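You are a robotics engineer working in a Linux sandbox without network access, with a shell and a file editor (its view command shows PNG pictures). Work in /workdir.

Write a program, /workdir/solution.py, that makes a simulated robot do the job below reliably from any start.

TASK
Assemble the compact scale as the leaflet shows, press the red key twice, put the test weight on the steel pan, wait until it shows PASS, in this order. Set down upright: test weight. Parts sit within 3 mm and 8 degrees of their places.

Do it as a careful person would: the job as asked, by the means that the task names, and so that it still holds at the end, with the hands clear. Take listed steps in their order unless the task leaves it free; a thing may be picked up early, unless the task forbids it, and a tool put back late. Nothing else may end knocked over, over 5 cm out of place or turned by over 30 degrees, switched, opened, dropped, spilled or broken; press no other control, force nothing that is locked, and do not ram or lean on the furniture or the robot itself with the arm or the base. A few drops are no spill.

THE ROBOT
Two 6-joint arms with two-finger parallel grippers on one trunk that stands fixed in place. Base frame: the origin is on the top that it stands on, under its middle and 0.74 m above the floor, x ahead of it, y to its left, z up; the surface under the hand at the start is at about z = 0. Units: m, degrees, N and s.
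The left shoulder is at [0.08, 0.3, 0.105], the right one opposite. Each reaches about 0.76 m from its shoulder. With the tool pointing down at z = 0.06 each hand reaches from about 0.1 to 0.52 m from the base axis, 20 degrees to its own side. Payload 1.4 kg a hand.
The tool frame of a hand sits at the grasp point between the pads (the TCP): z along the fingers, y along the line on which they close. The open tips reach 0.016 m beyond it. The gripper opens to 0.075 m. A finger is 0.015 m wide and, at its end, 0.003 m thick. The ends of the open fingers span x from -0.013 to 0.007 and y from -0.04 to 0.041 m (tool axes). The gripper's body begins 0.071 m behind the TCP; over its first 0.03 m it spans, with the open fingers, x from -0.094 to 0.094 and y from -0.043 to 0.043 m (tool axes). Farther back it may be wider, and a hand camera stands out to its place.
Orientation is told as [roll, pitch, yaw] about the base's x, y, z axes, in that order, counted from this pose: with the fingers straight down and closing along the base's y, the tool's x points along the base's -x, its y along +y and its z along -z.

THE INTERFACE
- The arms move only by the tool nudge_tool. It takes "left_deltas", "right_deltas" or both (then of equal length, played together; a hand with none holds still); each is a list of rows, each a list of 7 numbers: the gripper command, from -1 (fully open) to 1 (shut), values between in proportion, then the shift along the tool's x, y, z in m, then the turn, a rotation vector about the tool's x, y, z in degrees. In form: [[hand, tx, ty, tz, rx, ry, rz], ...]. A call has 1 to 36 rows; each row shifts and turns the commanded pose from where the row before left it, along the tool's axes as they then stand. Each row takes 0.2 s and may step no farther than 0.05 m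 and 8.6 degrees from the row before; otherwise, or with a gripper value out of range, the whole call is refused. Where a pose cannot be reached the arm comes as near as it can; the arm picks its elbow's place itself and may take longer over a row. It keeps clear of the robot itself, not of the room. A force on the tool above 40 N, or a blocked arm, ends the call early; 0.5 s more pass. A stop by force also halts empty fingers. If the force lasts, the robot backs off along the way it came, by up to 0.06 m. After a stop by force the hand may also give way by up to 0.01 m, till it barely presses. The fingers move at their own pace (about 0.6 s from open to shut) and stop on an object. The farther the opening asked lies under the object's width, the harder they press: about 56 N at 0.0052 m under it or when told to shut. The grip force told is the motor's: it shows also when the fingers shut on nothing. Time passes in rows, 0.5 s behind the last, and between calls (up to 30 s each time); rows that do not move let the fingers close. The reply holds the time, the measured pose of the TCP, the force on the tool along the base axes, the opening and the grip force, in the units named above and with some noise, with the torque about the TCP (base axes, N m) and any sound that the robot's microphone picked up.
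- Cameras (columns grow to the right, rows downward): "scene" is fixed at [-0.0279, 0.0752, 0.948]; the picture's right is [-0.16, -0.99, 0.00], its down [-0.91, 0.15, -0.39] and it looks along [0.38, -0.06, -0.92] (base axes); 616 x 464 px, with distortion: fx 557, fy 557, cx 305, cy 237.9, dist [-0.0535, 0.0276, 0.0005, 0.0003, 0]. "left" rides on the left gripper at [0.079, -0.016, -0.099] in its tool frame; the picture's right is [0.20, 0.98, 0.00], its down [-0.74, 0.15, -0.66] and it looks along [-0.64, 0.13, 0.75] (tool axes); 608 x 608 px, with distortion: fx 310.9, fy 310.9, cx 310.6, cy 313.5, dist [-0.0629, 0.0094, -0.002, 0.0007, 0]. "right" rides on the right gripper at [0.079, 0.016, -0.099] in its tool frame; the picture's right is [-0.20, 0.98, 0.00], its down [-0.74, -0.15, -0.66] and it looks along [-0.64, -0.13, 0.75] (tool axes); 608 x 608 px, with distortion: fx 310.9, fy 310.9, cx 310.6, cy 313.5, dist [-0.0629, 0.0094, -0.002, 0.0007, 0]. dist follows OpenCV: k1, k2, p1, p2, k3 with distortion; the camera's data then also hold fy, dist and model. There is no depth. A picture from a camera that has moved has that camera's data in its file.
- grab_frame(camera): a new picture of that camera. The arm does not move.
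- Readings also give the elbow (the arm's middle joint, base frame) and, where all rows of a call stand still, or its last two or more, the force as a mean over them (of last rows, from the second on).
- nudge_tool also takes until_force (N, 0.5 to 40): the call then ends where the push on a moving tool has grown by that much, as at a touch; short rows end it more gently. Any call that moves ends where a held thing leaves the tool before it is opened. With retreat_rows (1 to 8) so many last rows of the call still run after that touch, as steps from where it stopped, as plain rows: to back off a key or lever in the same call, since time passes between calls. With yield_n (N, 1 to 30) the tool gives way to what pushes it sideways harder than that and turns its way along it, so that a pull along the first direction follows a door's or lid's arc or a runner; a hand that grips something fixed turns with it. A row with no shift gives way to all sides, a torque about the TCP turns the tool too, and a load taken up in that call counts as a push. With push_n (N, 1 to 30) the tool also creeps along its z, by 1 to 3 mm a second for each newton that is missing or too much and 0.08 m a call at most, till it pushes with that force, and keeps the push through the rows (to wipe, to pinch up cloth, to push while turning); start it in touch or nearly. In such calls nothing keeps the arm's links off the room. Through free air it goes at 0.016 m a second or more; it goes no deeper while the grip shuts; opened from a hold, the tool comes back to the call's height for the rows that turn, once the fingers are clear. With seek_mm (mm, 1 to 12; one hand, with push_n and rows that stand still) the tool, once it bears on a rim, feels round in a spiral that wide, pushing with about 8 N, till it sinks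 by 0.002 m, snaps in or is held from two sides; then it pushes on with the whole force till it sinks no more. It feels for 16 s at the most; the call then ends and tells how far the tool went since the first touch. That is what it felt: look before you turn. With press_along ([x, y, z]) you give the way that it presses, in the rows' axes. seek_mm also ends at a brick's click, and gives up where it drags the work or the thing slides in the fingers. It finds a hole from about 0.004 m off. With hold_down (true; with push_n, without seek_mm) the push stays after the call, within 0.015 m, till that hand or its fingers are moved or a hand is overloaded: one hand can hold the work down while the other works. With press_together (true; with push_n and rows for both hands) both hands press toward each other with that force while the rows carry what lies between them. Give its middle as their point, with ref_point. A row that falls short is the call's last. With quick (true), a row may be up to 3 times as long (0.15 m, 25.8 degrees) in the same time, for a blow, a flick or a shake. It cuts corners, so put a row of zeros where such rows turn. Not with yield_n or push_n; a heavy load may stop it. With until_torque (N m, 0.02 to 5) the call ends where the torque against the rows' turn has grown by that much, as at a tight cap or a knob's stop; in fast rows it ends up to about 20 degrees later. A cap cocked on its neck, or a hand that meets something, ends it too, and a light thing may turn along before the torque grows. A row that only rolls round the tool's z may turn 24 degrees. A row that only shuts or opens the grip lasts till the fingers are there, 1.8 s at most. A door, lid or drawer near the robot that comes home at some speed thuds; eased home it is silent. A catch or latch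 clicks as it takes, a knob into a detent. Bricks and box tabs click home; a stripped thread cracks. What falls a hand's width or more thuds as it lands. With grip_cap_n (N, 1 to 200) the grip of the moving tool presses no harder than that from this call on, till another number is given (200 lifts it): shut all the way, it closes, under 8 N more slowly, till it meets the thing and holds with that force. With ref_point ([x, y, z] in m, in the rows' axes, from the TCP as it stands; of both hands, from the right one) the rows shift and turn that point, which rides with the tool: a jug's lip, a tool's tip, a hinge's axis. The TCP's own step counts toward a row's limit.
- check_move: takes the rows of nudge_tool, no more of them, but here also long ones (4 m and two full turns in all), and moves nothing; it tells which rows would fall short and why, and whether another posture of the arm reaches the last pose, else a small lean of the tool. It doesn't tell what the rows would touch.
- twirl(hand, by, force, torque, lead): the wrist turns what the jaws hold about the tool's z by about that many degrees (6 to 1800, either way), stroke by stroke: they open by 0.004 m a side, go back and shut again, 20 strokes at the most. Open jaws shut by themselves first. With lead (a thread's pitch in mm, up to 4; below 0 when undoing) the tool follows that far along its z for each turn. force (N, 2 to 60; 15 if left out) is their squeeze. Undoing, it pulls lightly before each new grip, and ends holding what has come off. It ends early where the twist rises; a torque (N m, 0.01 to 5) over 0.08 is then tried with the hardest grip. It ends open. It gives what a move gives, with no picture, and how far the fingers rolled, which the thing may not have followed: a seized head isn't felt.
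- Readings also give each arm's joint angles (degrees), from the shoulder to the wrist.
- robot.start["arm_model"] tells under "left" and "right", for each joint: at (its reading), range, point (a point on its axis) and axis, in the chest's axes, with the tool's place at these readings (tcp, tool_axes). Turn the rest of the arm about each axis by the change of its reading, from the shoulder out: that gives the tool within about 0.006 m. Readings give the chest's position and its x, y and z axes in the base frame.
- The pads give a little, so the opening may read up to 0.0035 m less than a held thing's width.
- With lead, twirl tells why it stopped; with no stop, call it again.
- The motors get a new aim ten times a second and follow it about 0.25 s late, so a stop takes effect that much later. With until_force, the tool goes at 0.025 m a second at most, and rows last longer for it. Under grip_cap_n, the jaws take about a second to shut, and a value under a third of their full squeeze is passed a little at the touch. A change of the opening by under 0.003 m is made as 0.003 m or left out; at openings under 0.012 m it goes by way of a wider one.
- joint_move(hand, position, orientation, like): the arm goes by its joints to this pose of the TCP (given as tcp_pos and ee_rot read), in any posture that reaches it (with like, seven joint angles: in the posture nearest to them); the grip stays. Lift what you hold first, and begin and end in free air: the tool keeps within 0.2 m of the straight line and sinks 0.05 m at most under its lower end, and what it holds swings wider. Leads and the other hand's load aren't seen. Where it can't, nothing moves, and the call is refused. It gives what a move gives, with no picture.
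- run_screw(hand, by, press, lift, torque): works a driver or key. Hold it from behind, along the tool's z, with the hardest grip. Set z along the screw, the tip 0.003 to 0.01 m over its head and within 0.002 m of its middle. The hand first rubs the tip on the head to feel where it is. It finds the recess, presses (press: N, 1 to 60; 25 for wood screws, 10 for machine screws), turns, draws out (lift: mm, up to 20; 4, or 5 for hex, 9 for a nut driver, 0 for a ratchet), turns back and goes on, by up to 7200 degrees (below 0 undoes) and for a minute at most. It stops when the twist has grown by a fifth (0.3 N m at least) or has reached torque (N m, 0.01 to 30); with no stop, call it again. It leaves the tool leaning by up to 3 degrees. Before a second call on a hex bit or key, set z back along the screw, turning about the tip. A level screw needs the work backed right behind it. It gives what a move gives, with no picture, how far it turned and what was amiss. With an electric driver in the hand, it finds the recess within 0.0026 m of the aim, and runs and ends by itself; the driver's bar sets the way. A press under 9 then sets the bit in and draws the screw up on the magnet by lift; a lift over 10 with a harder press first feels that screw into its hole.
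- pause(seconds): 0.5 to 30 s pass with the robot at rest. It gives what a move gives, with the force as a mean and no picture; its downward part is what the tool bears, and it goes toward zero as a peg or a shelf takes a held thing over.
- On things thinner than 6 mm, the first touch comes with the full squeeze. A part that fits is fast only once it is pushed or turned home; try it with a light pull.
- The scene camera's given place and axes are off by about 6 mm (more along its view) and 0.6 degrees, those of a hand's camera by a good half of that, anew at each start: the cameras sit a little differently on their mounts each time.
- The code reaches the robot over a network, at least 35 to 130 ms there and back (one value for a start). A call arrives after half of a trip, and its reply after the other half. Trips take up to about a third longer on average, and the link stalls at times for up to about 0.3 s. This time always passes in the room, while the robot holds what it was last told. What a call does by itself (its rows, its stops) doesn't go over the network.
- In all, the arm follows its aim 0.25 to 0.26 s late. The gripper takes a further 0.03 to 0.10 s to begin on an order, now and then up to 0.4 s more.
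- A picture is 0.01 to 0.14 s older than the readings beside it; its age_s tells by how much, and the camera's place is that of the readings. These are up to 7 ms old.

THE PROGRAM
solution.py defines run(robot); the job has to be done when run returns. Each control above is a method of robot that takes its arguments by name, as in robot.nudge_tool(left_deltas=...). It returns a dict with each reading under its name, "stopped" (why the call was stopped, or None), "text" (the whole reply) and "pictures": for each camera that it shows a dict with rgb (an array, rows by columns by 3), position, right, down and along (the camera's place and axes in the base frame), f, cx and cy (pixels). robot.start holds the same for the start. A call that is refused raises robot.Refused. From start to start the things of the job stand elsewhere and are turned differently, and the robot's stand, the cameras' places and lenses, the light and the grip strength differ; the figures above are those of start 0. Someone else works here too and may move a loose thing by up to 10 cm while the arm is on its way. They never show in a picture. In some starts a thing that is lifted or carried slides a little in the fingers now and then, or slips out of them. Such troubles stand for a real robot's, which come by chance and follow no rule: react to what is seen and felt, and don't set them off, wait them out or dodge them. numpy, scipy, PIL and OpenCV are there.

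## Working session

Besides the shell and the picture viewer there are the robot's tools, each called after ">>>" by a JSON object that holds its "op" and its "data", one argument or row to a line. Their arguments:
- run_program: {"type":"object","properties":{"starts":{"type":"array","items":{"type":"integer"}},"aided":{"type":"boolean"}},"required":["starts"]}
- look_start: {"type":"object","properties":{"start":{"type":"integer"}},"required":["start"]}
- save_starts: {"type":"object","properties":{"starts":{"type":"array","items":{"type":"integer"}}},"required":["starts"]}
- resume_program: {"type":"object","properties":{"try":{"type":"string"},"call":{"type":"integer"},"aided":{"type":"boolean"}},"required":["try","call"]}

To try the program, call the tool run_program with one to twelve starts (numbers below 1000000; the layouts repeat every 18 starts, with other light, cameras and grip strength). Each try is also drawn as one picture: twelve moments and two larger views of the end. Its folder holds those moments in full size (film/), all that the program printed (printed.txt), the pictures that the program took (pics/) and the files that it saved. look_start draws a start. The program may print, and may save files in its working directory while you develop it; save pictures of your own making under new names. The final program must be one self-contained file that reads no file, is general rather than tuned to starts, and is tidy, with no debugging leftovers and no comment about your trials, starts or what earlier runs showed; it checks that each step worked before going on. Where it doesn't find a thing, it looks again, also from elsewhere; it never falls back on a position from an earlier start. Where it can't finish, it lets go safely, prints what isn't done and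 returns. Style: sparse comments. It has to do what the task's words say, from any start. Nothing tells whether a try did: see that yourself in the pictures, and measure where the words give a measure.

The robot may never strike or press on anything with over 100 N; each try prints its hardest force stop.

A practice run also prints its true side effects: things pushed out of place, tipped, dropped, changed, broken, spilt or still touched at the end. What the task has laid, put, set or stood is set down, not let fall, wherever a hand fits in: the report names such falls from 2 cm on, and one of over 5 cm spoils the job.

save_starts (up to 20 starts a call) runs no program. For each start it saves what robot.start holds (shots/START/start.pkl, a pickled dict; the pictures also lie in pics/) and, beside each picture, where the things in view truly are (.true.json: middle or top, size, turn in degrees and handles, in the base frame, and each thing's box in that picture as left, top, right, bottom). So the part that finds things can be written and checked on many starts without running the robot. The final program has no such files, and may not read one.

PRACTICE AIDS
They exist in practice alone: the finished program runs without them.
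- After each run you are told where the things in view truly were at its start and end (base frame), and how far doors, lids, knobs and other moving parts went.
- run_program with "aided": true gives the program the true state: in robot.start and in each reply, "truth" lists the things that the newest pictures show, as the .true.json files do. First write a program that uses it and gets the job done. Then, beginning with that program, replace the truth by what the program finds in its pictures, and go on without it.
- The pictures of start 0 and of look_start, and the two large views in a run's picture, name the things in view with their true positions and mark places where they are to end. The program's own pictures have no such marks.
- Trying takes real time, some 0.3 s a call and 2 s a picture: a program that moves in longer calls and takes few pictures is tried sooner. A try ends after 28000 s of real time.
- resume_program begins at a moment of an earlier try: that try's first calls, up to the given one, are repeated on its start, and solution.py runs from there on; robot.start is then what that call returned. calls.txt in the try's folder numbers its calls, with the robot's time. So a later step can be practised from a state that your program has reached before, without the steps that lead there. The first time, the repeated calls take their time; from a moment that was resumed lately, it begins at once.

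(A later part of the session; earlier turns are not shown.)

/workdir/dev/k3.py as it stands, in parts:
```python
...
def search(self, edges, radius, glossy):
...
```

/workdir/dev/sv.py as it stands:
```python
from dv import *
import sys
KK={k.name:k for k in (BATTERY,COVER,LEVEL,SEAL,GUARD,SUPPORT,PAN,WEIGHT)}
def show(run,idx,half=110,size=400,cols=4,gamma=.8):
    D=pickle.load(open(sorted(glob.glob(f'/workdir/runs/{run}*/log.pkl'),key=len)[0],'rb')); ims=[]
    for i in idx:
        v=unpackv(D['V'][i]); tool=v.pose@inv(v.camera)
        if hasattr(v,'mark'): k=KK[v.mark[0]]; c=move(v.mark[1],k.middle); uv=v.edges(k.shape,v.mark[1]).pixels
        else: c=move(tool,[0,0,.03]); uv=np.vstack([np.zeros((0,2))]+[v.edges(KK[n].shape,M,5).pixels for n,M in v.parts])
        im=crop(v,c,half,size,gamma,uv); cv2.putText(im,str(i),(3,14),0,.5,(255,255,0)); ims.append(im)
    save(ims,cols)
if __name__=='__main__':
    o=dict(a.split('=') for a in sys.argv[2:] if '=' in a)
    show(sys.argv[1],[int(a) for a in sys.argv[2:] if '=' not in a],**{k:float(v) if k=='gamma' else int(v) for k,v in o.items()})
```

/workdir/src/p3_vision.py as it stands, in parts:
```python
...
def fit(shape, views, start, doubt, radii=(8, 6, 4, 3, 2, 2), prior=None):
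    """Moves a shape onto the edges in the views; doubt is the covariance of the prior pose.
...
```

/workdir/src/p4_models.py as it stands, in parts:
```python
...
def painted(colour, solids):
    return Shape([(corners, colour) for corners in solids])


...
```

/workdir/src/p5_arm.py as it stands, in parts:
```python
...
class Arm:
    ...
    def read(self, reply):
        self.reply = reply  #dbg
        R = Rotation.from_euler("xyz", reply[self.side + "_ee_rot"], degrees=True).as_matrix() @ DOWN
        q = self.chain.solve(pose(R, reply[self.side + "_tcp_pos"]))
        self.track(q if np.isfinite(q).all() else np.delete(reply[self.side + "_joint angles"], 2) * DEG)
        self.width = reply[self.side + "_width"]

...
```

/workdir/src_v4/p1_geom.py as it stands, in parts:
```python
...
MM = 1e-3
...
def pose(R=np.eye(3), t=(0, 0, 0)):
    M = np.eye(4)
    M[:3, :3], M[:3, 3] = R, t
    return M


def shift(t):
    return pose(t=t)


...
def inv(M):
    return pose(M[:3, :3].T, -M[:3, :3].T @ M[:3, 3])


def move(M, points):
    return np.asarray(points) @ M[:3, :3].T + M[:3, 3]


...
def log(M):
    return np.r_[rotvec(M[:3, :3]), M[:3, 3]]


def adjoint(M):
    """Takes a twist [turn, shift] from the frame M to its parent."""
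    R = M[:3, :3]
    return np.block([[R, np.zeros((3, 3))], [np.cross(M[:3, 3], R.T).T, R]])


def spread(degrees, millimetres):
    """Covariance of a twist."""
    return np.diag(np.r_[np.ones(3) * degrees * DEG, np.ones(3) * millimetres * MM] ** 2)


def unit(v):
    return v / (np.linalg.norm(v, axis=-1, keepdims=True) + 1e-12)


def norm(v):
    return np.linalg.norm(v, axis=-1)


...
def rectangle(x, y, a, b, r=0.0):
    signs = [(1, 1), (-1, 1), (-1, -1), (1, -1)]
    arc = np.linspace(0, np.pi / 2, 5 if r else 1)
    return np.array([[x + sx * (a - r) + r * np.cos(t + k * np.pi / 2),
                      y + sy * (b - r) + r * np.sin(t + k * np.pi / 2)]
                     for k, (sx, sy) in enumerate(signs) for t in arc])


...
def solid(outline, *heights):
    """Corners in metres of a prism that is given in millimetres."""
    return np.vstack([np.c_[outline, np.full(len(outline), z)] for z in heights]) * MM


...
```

```bash
cd /workdir/dev && cat land.py; cat > k4.py <<'E'
from sv import *
import re
R={}
for f in sorted(glob.glob('/workdir/runs/0[23][19]*/log.txt')+glob.glob('/workdir/runs/026*/log.txt')):
    if not glob.glob(f[:-3]+'pkl'): continue
    L=open(f).read().splitlines(); D=pickle.load(open(f[:-3]+'pkl','rb'))
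    for l,nx in zip(L,L[1:]):
        if ' held ' in l and ' off ' in nx and 'err' in l:
            d=D['V'][int(l.split()[1][1:])]; e=np.array(re.search(r'err\[(.*?)\]',l).group(1).split(),float)
            if norm(e)>8: continue
            tool=d['pose']@inv(d['camera']); ax=unit((d['pose'][:3,3]-move(d['mark'][1],KK[d['mark'][0]].middle))*[1,1,0]); side=np.cross(Z,ax)
            R.setdefault((d['mark'][0],d['side']),[]).append((e@ax,e@side,e[2],e[0],e[1]))
for k,r in sorted(R.items()):
    r=np.array(r); print('%-28s'%str(k),len(r),'toward cam, side, z, x, y: med',np.median(r,0).round(1),'sd',r.std(0).round(1))
E
python3 k4.py
```

```text
import re,glob,sys,numpy as np
np.set_printoptions(suppress=True,linewidth=200,precision=1)
R={}
for f in sorted(glob.glob('/workdir/runs/02[2-9]*/log.txt')+glob.glob('/workdir/runs/03*/log.txt')):
    k=None; n=0
    for l in open(f):
        if ' PLAN ' in l: k=re.search(r'PLAN (.*) (left|right)',l).group(1); n=0; side=l.split(k)[1].split()[0]
        v=[np.array(list(map(float,a.split()))) for a in re.findall(r'\[([-0-9. ]+)\]',l)]
        if ' held ' in l: err=v[1] if len(v)>1 else np.zeros(3); known='held True' in l
        if ' off ' in l: off=v[0]
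        if ' within 6.5' in l:
            n+=1; R.setdefault(k,[]).append((f.split('/')[-2],n,off,v[0],v[1],err,side))
for k,L in R.items():
    ok=np.array([r[3][2]<6.5 for r in L]); first=np.array([r[1]==1 for r in L])
    print(k,'n',len(L),'ok',ok.sum(),'first',ok[first].sum(),'/',first.sum())
    if k in sys.argv[1:]:
        for r in sorted(L,key=lambda r:(r[3][2]<6.5,r[0])):
            if r[1]<=3: print('  ',r[0][:3],r[0][9:],r[6][0],r[1],'off',r[2][:2],'at',r[3],'turn',r[4],'true',(r[3]-r[5])[:2])
('battery', 'left')          53 toward cam, side, z, x, y: med [-0.1  0.1  0.8 -0.1  0. ] sd [0.4 0.3 0.5 0.3 0.4]
('battery', 'right')         39 toward cam, side, z, x, y: med [ 0.2 -0.1  0.9 -0.1  0. ] sd [0.6 0.5 1.6 0.5 0.6]
('battery cover', 'left')    79 toward cam, side, z, x, y: med [ 0.9 -0.1  0.3  0.   0.9] sd [0.5 0.3 0.6 0.3 0.5]
('bubble level', 'left')     21 toward cam, side, z, x, y: med [-0.   0.1  0.4  0.1 -0.2] sd [0.4 0.3 0.5 0.4 0.4]
('bubble level', 'right')    12 toward cam, side, z, x, y: med [-0.1 -0.   0.2  0.  -0.5] sd [0.5 0.4 0.7 0.4 0.3]
('dust seal', 'left')        28 toward cam, side, z, x, y: med [-0.7 -0.1 -0.8  0.   0. ] sd [0.5 0.5 0.5 0.7 0.6]
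('dust seal', 'right')       19 toward cam, side, z, x, y: med [-0.3 -0.   0.1 -0.3  0.1] sd [0.4 0.5 0.6 0.6 0.5]
('pan guard', 'right')       34 toward cam, side, z, x, y: med [-0.2  0.3  0.8  0.1 -0.3] sd [0.4 0.5 0.4 0.4 0.5]
('pan support', 'left')      16 toward cam, side, z, x, y: med [ 0.2  0.1  1.4 -0.3 -0.2] sd [0.4 0.3 0.5 0.4 0.4]
('pan support', 'right')     40 toward cam, side, z, x, y: med [ 0.4  0.4  1.6 -0.5 -0.3] sd [1.  0.5 1.7 1.1 0.5]
('steel pan', 'left')        4 toward cam, side, z, x, y: med [ 0.8  0.6  0.8 -0.7 -0.7] sd [0.2 0.3 0.5 0.3 0.3]
('steel pan', 'right')       27 toward cam, side, z, x, y: med [-0.4 -0.2  0.7  0.4  0.1] sd [0.5 0.4 0.5 0.5 0.4]
('test weight', 'right')     56 toward cam, side, z, x, y: med [-0.   0.3 -0.3  0.1 -0.1] sd [0.7 0.5 0.7 0.6 0.6]
```

```bash
cd /workdir/dev && cat > k5.py <<'E'
from k2 import *
COL=np.array([1.5,-4,1.6])
def test(name,kn,solids,tags=('inspect','hover','held')):
    k=KK[kn]; shape=painted(COL,solids); line=''
    for tag in tags:
        R=[]
        for o in [o for o in C if o['kind']==kn and o['tag']==tag][::2 if tag=='held' else 1]:
            V=[copy.copy(v) for v in o['V']]
            for v in V: v.image=v.image.astype(np.float32)
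            M=o['M']; M=shift(o['c']-move(M,k.middle))@M; about=adjoint(inv(M)@shift(move(M,k.middle)))
            r=fit(shape,V,M,about@(spread([4,4,8],[5,5,2.5]) if tag=='inspect' else spread([1,1,2],[2,2,.5]) if tag=='hover' else spread(1,2))@about.T,(4,3,2,2))
            e=(move(r.pose,k.middle)-o['c'])/MM; ax=unit((V[0].pose[:3,3]-o['c'])*[1,1,0])
            R.append((r.score,e@ax,e@np.cross(Z,ax),e[2]))
        R=np.array(R); line+=' | %s %.3f med %s sd %s'%(tag[:3],R[:,0].mean(),np.median(R[:,1:],0).round(1),R[:,1:].std(0).round(1))
    print('%-22s'%name,line,flush=True)
if __name__=='__main__':
    print([o['t'] for o in C if o['kind']=='battery cover'][0])
    for a,b,lo,h,r in [(31.2,24.3,0,18.3,1),(31.5,24.6,0,18.3,1),(31.5,24.8,0,18.3,1),(31.2,24.8,0,18.3,1),(31.5,24.5,-.5,18.3,1),(31.5,24.5,-1,18,1),(31.5,24.5,-.5,17.8,1),(31.7,24.7,-.5,17.7,1)]:
        test(str((a,b,lo,h,r)),'battery cover',[solid(rectangle(0,0,a,b,r),lo,h)])
E
time python3 k5.py; python3 sv.py 031_start32 $(grep -A14 "PLAN battery cover" ../runs/031_start32/log.txt | grep -E "hover|held" | cut -d' ' -f2 | tr -d v | head -3) half=130 size=520 cols=3 gamma=0.6
```

```text
{'name': 'battery cover', 'centre': [0.478, 0.081, 0.018], 'size': [0.063, 0.049, 0.018], 'yaw': -173.0, 'tilt': 0, 'foot_top_z': [0.009, 0.027]}
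(31.2, 24.3, 0, 18.3, 1)  | ins 0.952 med [-0.1 -0.4 -0.1] sd [0.6 0.5 0.5] | hov 0.963 med [-0.3 -0.4 -0.2] sd [0.6 0.4 0.3] | hel 0.759 med [ 0.9 -0.1  0.5] sd [0.6 0.4 0.6]
(31.5, 24.6, 0, 18.3, 1)  | ins 0.940 med [-0.8 -0.4 -1.3] sd [0.9 0.7 0.5] | hov 0.955 med [-1.3 -0.3 -0.9] sd [0.6 0.4 0.3] | hel 0.757 med [-0.5 -0.1 -0.2] sd [0.6 0.4 0.6]
(31.5, 24.8, 0, 18.3, 1)  | ins 0.913 med [-1.  -0.2 -1.6] sd [1.  0.8 0.6] | hov 0.929 med [-1.7 -0.3 -1.2] sd [0.7 0.4 0.3] | hel 0.758 med [-1.1 -0.1 -0.6] sd [0.6 0.4 0.6]
(31.2, 24.8, 0, 18.3, 1)  | ins 0.877 med [-0.5 -0.4 -1.1] sd [1.  0.7 0.6] | hov 0.930 med [-1.5 -0.3 -1.1] sd [0.7 0.4 0.3] | hel 0.750 med [-0.7 -0.1 -0.4] sd [0.6 0.4 0.6]
(31.5, 24.5, -0.5, 18.3, 1)  | ins 0.940 med [-0.8 -0.3 -1.1] sd [0.9 0.7 0.5] | hov 0.955 med [-1.4 -0.3 -0.6] sd [0.6 0.4 0.3] | hel 0.758 med [-0.1 -0.1  0. ] sd [0.6 0.4 0.6]
(31.5, 24.5, -1, 18, 1)  | ins 0.938 med [-0.9 -0.2 -0.9] sd [1.  0.7 0.5] | hov 0.961 med [-1.5 -0.3 -0.3] sd [0.6 0.4 0.3] | hel 0.762 med [-0.2 -0.1  0.2] sd [0.6 0.4 0.6]
(31.5, 24.5, -0.5, 17.8, 1)  | ins 0.944 med [-0.7 -0.4 -0.6] sd [0.8 0.6 0.5] | hov 0.964 med [-1.2 -0.4 -0.2] sd [0.6 0.4 0.3] | hel 0.759 med [-0.1 -0.1  0.4] sd [0.6 0.4 0.6]
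(31.7, 24.7, -0.5, 17.7, 1)  | ins 0.933 med [-1.  -0.2 -1.2] sd [1.1 0.8 0.6] | hov 0.953 med [-1.7 -0.4 -0.6] sd [0.6 0.4 0.3] | hel 0.756 med [-0.9 -0.1  0. ] sd [0.7 0.4 0.7]
real	0m17.760s
user	0m15.495s
sys	0m2.020s
```

View /workdir/v/a.png

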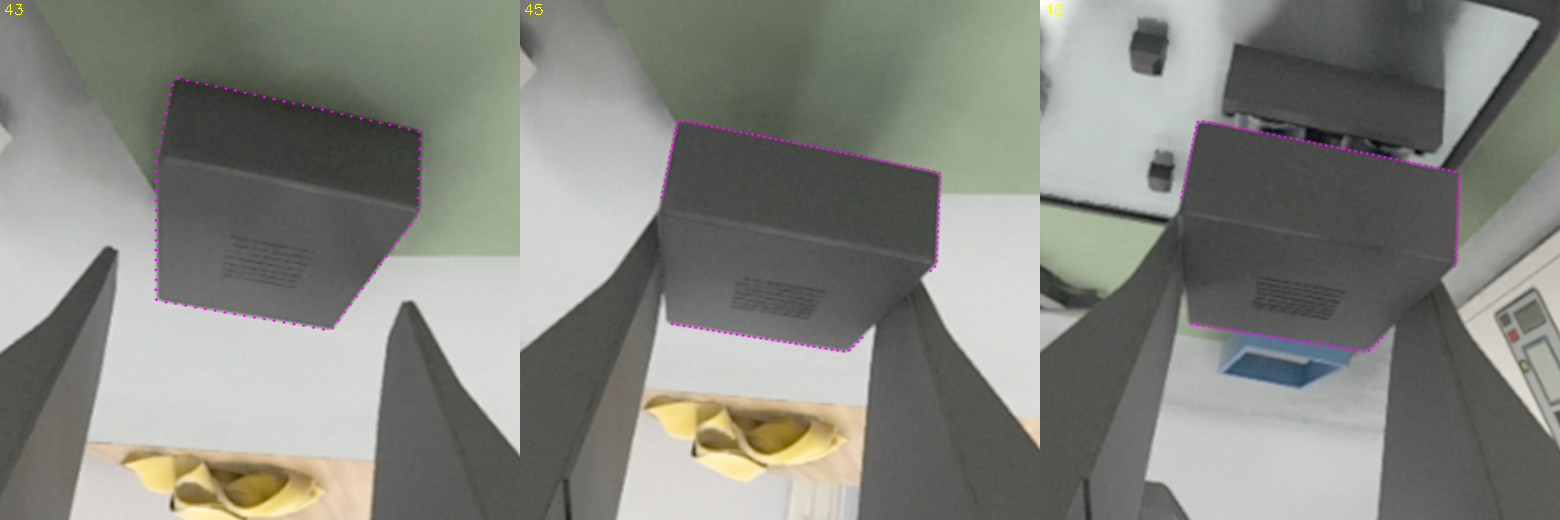

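```bash
cd /workdir && wc -l src/*.py && cat build.py && cat src/p1_geom.py src/p2_kin.py src/p3_vision.py
```

```text
  111 src/p1_geom.py
   67 src/p2_kin.py
  219 src/p3_vision.py
  187 src/p4_models.py
  215 src/p5_arm.py
  100 src/p6_terrain.py
  224 src/p7_find.py
   76 src/p8_plan.py
  564 src/p9_job.py
 1763 total
import glob,sys,re
s=''.join(open(f).read().rstrip('\n')+'\n' if i==0 else '\n\n'+open(f).read().strip('\n')+'\n' for i,f in enumerate(sorted(glob.glob('/workdir/src/p*.py'))))
if 'final' in sys.argv:
    s=''.join(l for l in s.splitlines(True) if '#dbg' not in l)
else:
    s+='\n\n'+open('/workdir/dev/dbg.py').read()
    for a in sys.argv[1:]: s+='\n\n'+open(a).read()
compile(s,'solution.py','exec')
open('/workdir/solution.py','w').write(s); print(len(s.splitlines()),'lines')
import copy
import itertools
from collections import namedtuple
from functools import partial

import cv2
import numpy as np
from scipy.spatial.transform import Rotation

MM = 1e-3
DEG = np.pi / 180
X, Y, Z = np.eye(3)
DOWN = np.diag([-1.0, 1.0, -1.0])
SIDES = ("left", "right")


class Failed(Exception):
    """A step did not work."""


# ---------------------------------------------------------------- geometry

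def rot(vector):
    return cv2.Rodrigues(np.asarray(vector, float))[0]


def rotvec(R):
    return Rotation.from_matrix(R).as_rotvec()


def pose(R=np.eye(3), t=(0, 0, 0)):
    M = np.eye(4)
    M[:3, :3], M[:3, 3] = R, t
    return M


def shift(t):
    return pose(t=t)


def turn(vector):
    return pose(rot(vector))


def inv(M):
    return pose(M[:3, :3].T, -M[:3, :3].T @ M[:3, 3])


def move(M, points):
    return np.asarray(points) @ M[:3, :3].T + M[:3, 3]


def exp(d):
    return pose(rot(d[:3]), d[3:])


def log(M):
    return np.r_[rotvec(M[:3, :3]), M[:3, 3]]


def adjoint(M):
    """Takes a twist [turn, shift] from the frame M to its parent."""
    R = M[:3, :3]
    return np.block([[R, np.zeros((3, 3))], [np.cross(M[:3, 3], R.T).T, R]])


def spread(degrees, millimetres):
    """Covariance of a twist."""
    return np.diag(np.r_[np.ones(3) * degrees * DEG, np.ones(3) * millimetres * MM] ** 2)


def unit(v):
    return v / (np.linalg.norm(v, axis=-1, keepdims=True) + 1e-12)


def norm(v):
    return np.linalg.norm(v, axis=-1)


def wrap(angle):
    return (angle + np.pi) % (2 * np.pi) - np.pi


def aligning(a, b):
    """The smallest rotation that takes direction a to direction b."""
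    axis = np.cross(a, b)
    return rot(unit(axis) * np.arctan2(norm(axis), a @ b))


def rectangle(x, y, a, b, r=0.0):
    signs = [(1, 1), (-1, 1), (-1, -1), (1, -1)]
    arc = np.linspace(0, np.pi / 2, 5 if r else 1)
    return np.array([[x + sx * (a - r) + r * np.cos(t + k * np.pi / 2),
                      y + sy * (b - r) + r * np.sin(t + k * np.pi / 2)]
                     for k, (sx, sy) in enumerate(signs) for t in arc])


def circle(r, n=36):
    t = np.arange(n) * 2 * np.pi / n
    return r * np.c_[np.cos(t), np.sin(t)]


def solid(outline, *heights):
    """Corners in metres of a prism that is given in millimetres."""
    return np.vstack([np.c_[outline, np.full(len(outline), z)] for z in heights]) * MM


def lathe(*profile):
    """Corners of a round solid; its profile is pairs of radius and height in millimetres."""
    return np.vstack([solid(circle(r), z) for r, z in profile])

# ---------------------------------------------------------------- kinematics

class Chain:
    """Closed-form kinematics of one arm. Joint angles are in radians."""

    def __init__(self, model, chest):
        used = [0, 1, 3, 4, 5, 6]
        self.low, self.high = np.array(model["range"])[used].T * DEG
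        self.home = np.array(model["at"])[used] * DEG
        self.points = np.array(model["point"])[used] + chest
        self.axes = unit(np.array(model["axis"])[used])
        self.tool = pose(Rotation.from_matrix(np.array(model["tool_axes"]).T).as_matrix(), model["tcp"] + chest)
        straight = self.home * [0, 1, 1, 1, 0, 0] + [0, 0, 0, 0, np.pi / 2, 0]
        self.tool, self.points, self.axes = self.frames(straight)
        self.home = straight
        self.signs = np.sign([self.axes[0, 2], self.axes[4, 0], self.axes[5, 2]])
        wrist = self.points[5] + self.axes[5] * ((self.points[4] - self.points[5]) @ self.axes[5])
        self.wrist = move(inv(self.tool), wrist)
        flat = (np.vstack([self.points[:4], wrist]) @ [1, 0, 1j])
        self.shoulder = flat[1] - flat[0].real
        self.links = np.diff(flat[1:])
        self.pitch = np.arctan2(-self.tool[0, 2], -self.tool[2, 2])

    def frames(self, q):
        M, points, axes = np.eye(4), [], []
        for point, axis, angle in zip(self.points, self.axes, q - self.home):
            points.append(move(M, point))
            axes.append(M[:3, :3] @ axis)
            R = rot(axis * angle)
            M = M @ pose(R, point - R @ point)
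        return M @ self.tool, np.array(points), np.array(axes)

    def forward(self, q):
        return self.frames(q)[0]

    def jacobian(self, q):
        """Turn and shift of the tool in base axes for each joint."""
        M, points, axes = self.frames(q)
        return np.vstack([axes.T, np.cross(axes, M[:3, 3] - points).T])

    def solve(self, M):
        """Joint angles for one pose or an array of poses; NaN beyond reach."""
        R = M[..., :3, :3]
        wrist = M[..., :3, 3] + R @ self.wrist
        ground = (wrist - self.points[0]) @ [1, 1j, 0]
        heading = np.angle(ground)
        level = (R[..., 0, :] + 1j * R[..., 1, :]) * np.exp(-1j * heading)[..., None]
        pitch = np.arctan2(-level[..., 2].real, -R[..., 2, 2])
        side = np.arcsin(np.clip(level[..., 2].imag, -1, 1))
        ahead = level.real * np.cos(pitch)[..., None] - R[..., 2, :] * np.sin(pitch)[..., None]
        roll = np.arctan2(-ahead[..., 1], -ahead[..., 0])
        total = pitch - self.pitch
        upper, fore, last = self.links
        reach = np.abs(ground) + 1j * wrist[..., 2] - self.shoulder - last * np.exp(-1j * total)
        cosine = (np.abs(reach) ** 2 - abs(upper) ** 2 - abs(fore) ** 2) / (2 * abs(upper) * abs(fore))
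        bend = np.arccos(np.where(np.abs(cosine) < 1, cosine, np.nan))
        second = bend + np.angle(fore / upper)
        first = np.angle((upper + fore * np.exp(-1j * second)) * np.conj(reach))
        change = [heading * self.signs[0], first, second, total - first - second,
                  side * self.signs[1], roll * self.signs[2]]
        return self.home + np.stack(change, -1)

    def margin(self, q):
        """Distance to the nearest joint limit."""
        return np.nan_to_num(np.minimum(q - self.low, self.high - q).min(-1), nan=-1.0)



# ---------------------------------------------------------------- vision

# Colour weights: the inside of an outline is higher in this channel than its outside.
LIGHT = np.array([0.33, 0.34, 0.33])
BLUE = np.array([-0.7, 0.0, 0.7])
RED = np.array([0.7, -0.35, -0.35])
YELLOW = np.array([0.35, 0.35, -0.7])
DARK = np.array([0.2, -1.4, 0.3])
GREEN = np.array([-0.8, 1.6, -0.8])
LIME = np.array([-0.6, 0.9, -0.3])
ANY = np.zeros(3)

Edges = namedtuple("Edges", "points pixels normals colours")
Fit = namedtuple("Fit", "pose score count information")
NOTHING = Fit(np.eye(4), 0.0, 0, np.zeros((6, 6)))


class Shape:
    """Convex solids that form one silhouette, or lie in layers along z, and convex marks that face away from z = 0.

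    Of a sleeve round the z axis only the side towards the camera counts. A glossy shape may also look white.
    """

    def __init__(self, solids, marks=(), layered=False, sleeve=False, glossy=False):
        self.solids, self.marks = list(solids), list(marks)
        self.layered, self.sleeve, self.glossy = layered, sleeve, glossy


class View:
    """A picture, the camera's pose and the pixels that are known to be covered."""

    def __init__(self, picture):
        self.image = picture["rgb"].astype(np.float32)
        self.size = np.array(self.image.shape[1::-1])
        self.focal = np.array([picture["f"], picture.get("fy", picture["f"])])
        self.centre = np.array([picture["cx"], picture["cy"]])
        self.dist = np.array(picture.get("dist", np.zeros(5)), float)
        axes = np.array([picture["right"], picture["down"], picture["along"]]).T
        self.pose = pose(Rotation.from_matrix(axes).as_matrix(), picture["position"])
        self.covered = np.zeros(self.image.shape[:2], np.uint8)

    def flatten(self, points):
        local = move(inv(self.pose), points)
        depth = np.maximum(local[..., 2:], 0.01)
        return local[..., :2] / depth, depth[..., 0]

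    def ahead(self, corners, M):
        """The part of a convex solid at pose M that lies in front of the camera."""
        depth = move(inv(self.pose) @ M, corners)[:, 2] - 0.02
        front, back = depth > 0, depth <= 0
        if front.all() or back.all():
            return corners
        share = (depth[front, None] / (depth[front, None] - depth[back]))[..., None]
        return np.vstack([corners[front], *(corners[front, None] * (1 - share) + corners[back] * share)])

    def distort(self, flat):
        k1, k2, p1, p2, k3 = self.dist
        x, y = flat[..., 0], flat[..., 1]
        r = np.minimum(x * x + y * y, 3.0)
        gain = 1 + r * (k1 + r * (k2 + r * k3))
        bent = [x * gain + 2 * p1 * x * y + p2 * (r + 2 * x * x), y * gain + p1 * (r + 2 * y * y) + 2 * p2 * x * y]
        return np.stack(bent, -1) * self.focal + self.centre

    def project(self, points):
        return self.distort(self.flatten(points)[0])

    def shows(self, pixels):
        inside = ((pixels > 3) & (pixels < self.size - 4)).all(-1)
        index = np.clip(pixels, 0, self.size - 1).round().astype(int)
        return inside & (self.covered[index[..., 1], index[..., 0]] == 0)

    def sample(self, pixels, image=None):
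        return cv2.remap(self.image if image is None else image, pixels.astype(np.float32), None,
                         cv2.INTER_LINEAR, borderMode=cv2.BORDER_REPLICATE)

    def without(self, solids, border=3):
        """This view with the given convex solids covered."""
        other = copy.copy(self)
        other.covered = self.covered.copy()
        for corners in solids:
            flat, depth = self.flatten(self.ahead(corners, np.eye(4)))
            if depth.max() > 0.02:
                hull = cv2.convexHull(np.clip(flat, -4, 4).astype(np.float32))[:, 0]
                rim = np.linspace(hull, np.roll(hull, -1, 0), 6, axis=1).reshape(-1, 2)
                rim = [self.distort(rim).round().astype(np.int32)]
                cv2.fillPoly(other.covered, rim, 1)
                cv2.polylines(other.covered, rim, True, 1, 2 * border + 1)
        return other

    def edges(self, shape, M, step=3.0):
        """Evenly spaced points on the visible outlines of a shape at pose M."""
        eye = move(inv(M), self.pose[:3, 3])
        pieces = shape.solids + [mark for mark in shape.marks if eye[2] / mark[0][-1, 2] > 1]
        ends, sides = [], []
        for corners, _ in pieces:
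            corners = self.ahead(corners, M)
            flat, depth = self.flatten(move(M, corners))
            hull = cv2.convexHull((flat * 300).astype(np.float32), returnPoints=False)[:, 0]
            ends.append(np.c_[corners / depth[:, None], 1 / depth, flat][hull])
            sides.append(len(hull))
        first, last = np.vstack(ends), np.vstack([np.roll(e, -1, 0) for e in ends])
        owner = np.repeat(np.arange(len(pieces)), sides)
        along = (last - first)[:, 4:]
        outward = unit(along[:, ::-1] * [1, -1])
        run = np.r_[0, np.cumsum(norm(along) * self.focal[0])]
        at = np.arange(step / 2, run[-1], step)
        side = np.searchsorted(run, at, "right") - 1
        mixed = first[side] + (last - first)[side] * ((at - run[side]) / np.diff(run)[side])[:, None]
        flat = mixed[:, 4:]
        pixels = self.distort(flat)
        keep = self.shows(pixels) & (mixed[:, 3] < 40) & (norm(flat) < 1.6)
        if len(shape.solids) > 1:
            beyond = (flat + outward[side] * 1.5 / self.focal[0]) @ outward.T - (first[:, 4:] * outward).sum(1)
            inside = np.maximum.reduceat(beyond, np.r_[0, np.cumsum(sides)[:-1]], 1)[:, :len(shape.solids)] < 0
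            if shape.layered:
                distances = np.array([abs(eye[2] - corners[:, 2].mean()) for corners, _ in pieces])
                inside &= distances[:len(shape.solids)] < distances[owner[side], None]
            keep &= ~inside.any(1) | (owner[side] >= len(shape.solids))
        tangent = self.distort(flat + 1e-4 * unit(along)[side]) - pixels
        colours = np.array([colour for _, colour in pieces])[owner[side]]
        points = mixed[:, :3] / mixed[:, 3:4]
        if shape.sleeve:
            keep &= (unit(points[:, :2]) * unit((eye - points)[:, :2])).sum(1) > -0.15
        found = points, pixels, unit(tangent[:, ::-1] * [1, -1]), colours
        return Edges(*[a[keep] for a in found])

    def search(self, edges, radius, glossy):
        """Distance along each normal to the likeliest edge, and that edge's contrast."""
        steps = np.arange(-radius - 1.5, radius + 1.6, 0.5)
        line = edges.pixels[:, None] + steps[:, None] * edges.normals[:, None]
        aside = edges.normals[:, None, ::-1] * [1, -1]
        profile = (self.sample(line - aside) + self.sample(line) + self.sample(line + aside)) / 3
        change = (profile[:, :-4] + profile[:, 1:-3] - profile[:, 3:-1] - profile[:, 4:]) / 2
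        fall = contrast(change, edges.colours)
        if glossy:
            fall = np.maximum(fall, change @ LIGHT / 3 * (profile[:, :-4].min(-1) > 190))
        steps, left, middle, right = steps[3:-3], fall[:, :-2], fall[:, 1:-1], fall[:, 2:]
        merit = np.sqrt(np.maximum(middle, 0)) * np.exp(-0.5 * (steps / radius) ** 2)
        merit *= (middle >= left) & (middle > right) & self.shows(line[:, 3:-3])
        best = np.arange(len(merit)), merit.argmax(1)
        bend = np.minimum(left[best] - 2 * middle[best] + right[best], -1e-6)
        offset = steps[best[1]] + 0.25 * np.clip((left[best] - right[best]) / bend, -1, 1)
        return offset, np.where(merit[best] > 0, middle[best], 0)

    def slopes(self, edges, M):
        """How far each edge point moves along its normal under a twist of the shape."""
        points = move(M, edges.points)
        change = self.project(points[:, None] + 1e-5 * M[:3, :3].T) - self.project(points)[:, None]
        gradient = (change * edges.normals[:, None]).sum(-1) / 1e-5
        return np.c_[np.cross(edges.points, gradient), gradient]

    def falls(self, blur):
        soft = cv2.GaussianBlur(self.image, (0, 0), blur)
        return [cv2.Sobel(soft, -1, *order) * (-blur / 4) for order in ((1, 0), (0, 1))]

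    def agreement(self, falls, edges, at):
        """For each column of pixels, how well the picture shows the edges with their points there."""
        fall = sum(self.sample(at, f) * n[:, None, None] for f, n in zip(falls, edges.normals.T))
        return (np.tanh(contrast(fall, edges.colours) / 12) * self.shows(at)).sum(0) / (len(at) + 5)

    def scan(self, shape, poses, radius, blur):
        """Slides each pose's outline over the picture; gives (score, pose), best first."""
        falls, span = self.falls(blur), np.arange(0, radius + 1, blur)
        span = np.r_[-span[:0:-1], span]
        slides = np.stack(np.meshgrid(span, span), -1).reshape(-1, 2)
        results = []
        for M in poses:
            edges = thinned(self.edges(shape, M), 120)
            if len(edges.points) < 8:
                continue
            score = self.agreement(falls, edges, edges.pixels[:, None] + slides)
            J = self.slopes(edges, M)[:, 3:] @ M[:2, :3].T
            d = np.linalg.solve(J.T @ J + np.eye(2), J.T @ edges.normals @ slides[score.argmax()])
            results.append((score.max(), shift([*d, 0]) @ M))
        return sorted(results, key=lambda result: -result[0])


def thinned(edges, count):
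    return Edges(*[a[::len(a) // count + 1] for a in edges])


def contrast(fall, colours):
    signed = np.einsum("nsc,nc->ns", fall, colours)
    blind = ~colours.any(1)
    signed[blind] = norm(fall[blind]) / 2
    return signed


def fit(shape, views, start, doubt, radii=(8, 6, 4, 3, 2, 2), prior=None):
    """Moves a shape onto the edges in the views; doubt is the covariance of the prior pose.

    Where there are several views, each may shift by a pixel or so on its own.
    """
    M, prior, count = start, start if prior is None else prior, len(views)
    stiffness = np.eye(6 + 2 * count) * (2.0 if count > 1 else 1e6)
    stiffness[:6, :6] = np.linalg.inv(doubt)
    shifts = np.zeros((count, 2))
    for radius in radii:
        seen = []
        for k, view in enumerate(views):
            edges = view.edges(shape, M)
            if len(edges.points):
                edges = edges._replace(pixels=edges.pixels + shifts[k])
                J = np.c_[view.slopes(edges, M), np.kron(np.eye(count)[k], edges.normals)]
                seen.append((*view.search(edges, radius, shape.glossy), J))
        if not seen:
            return NOTHING._replace(pose=M)
        offset, strength, J = (np.concatenate(a) for a in zip(*seen))
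        pull, d = stiffness @ np.r_[log(inv(M) @ prior), -shifts.ravel()], np.zeros(len(stiffness))
        for softness in (3, 1.5, 1, 1):
            weight = np.clip(strength / 20, 0, 1) / (1 + ((offset - J @ d) * 4 / radius / softness) ** 2)
            weight /= max(1.0, radius / 2) ** 2
            information = (J.T * weight) @ J
            d = np.linalg.solve(information + stiffness, (J.T * weight) @ offset + pull)
        M, shifts = M @ exp(d[:6]), shifts + d[6:].reshape(-1, 2)
    hits = (np.abs(offset - J @ d) < 0.9) & (strength > 5)
    return Fit(M, hits.mean(), int(hits.sum()), information[:6, :6])
```

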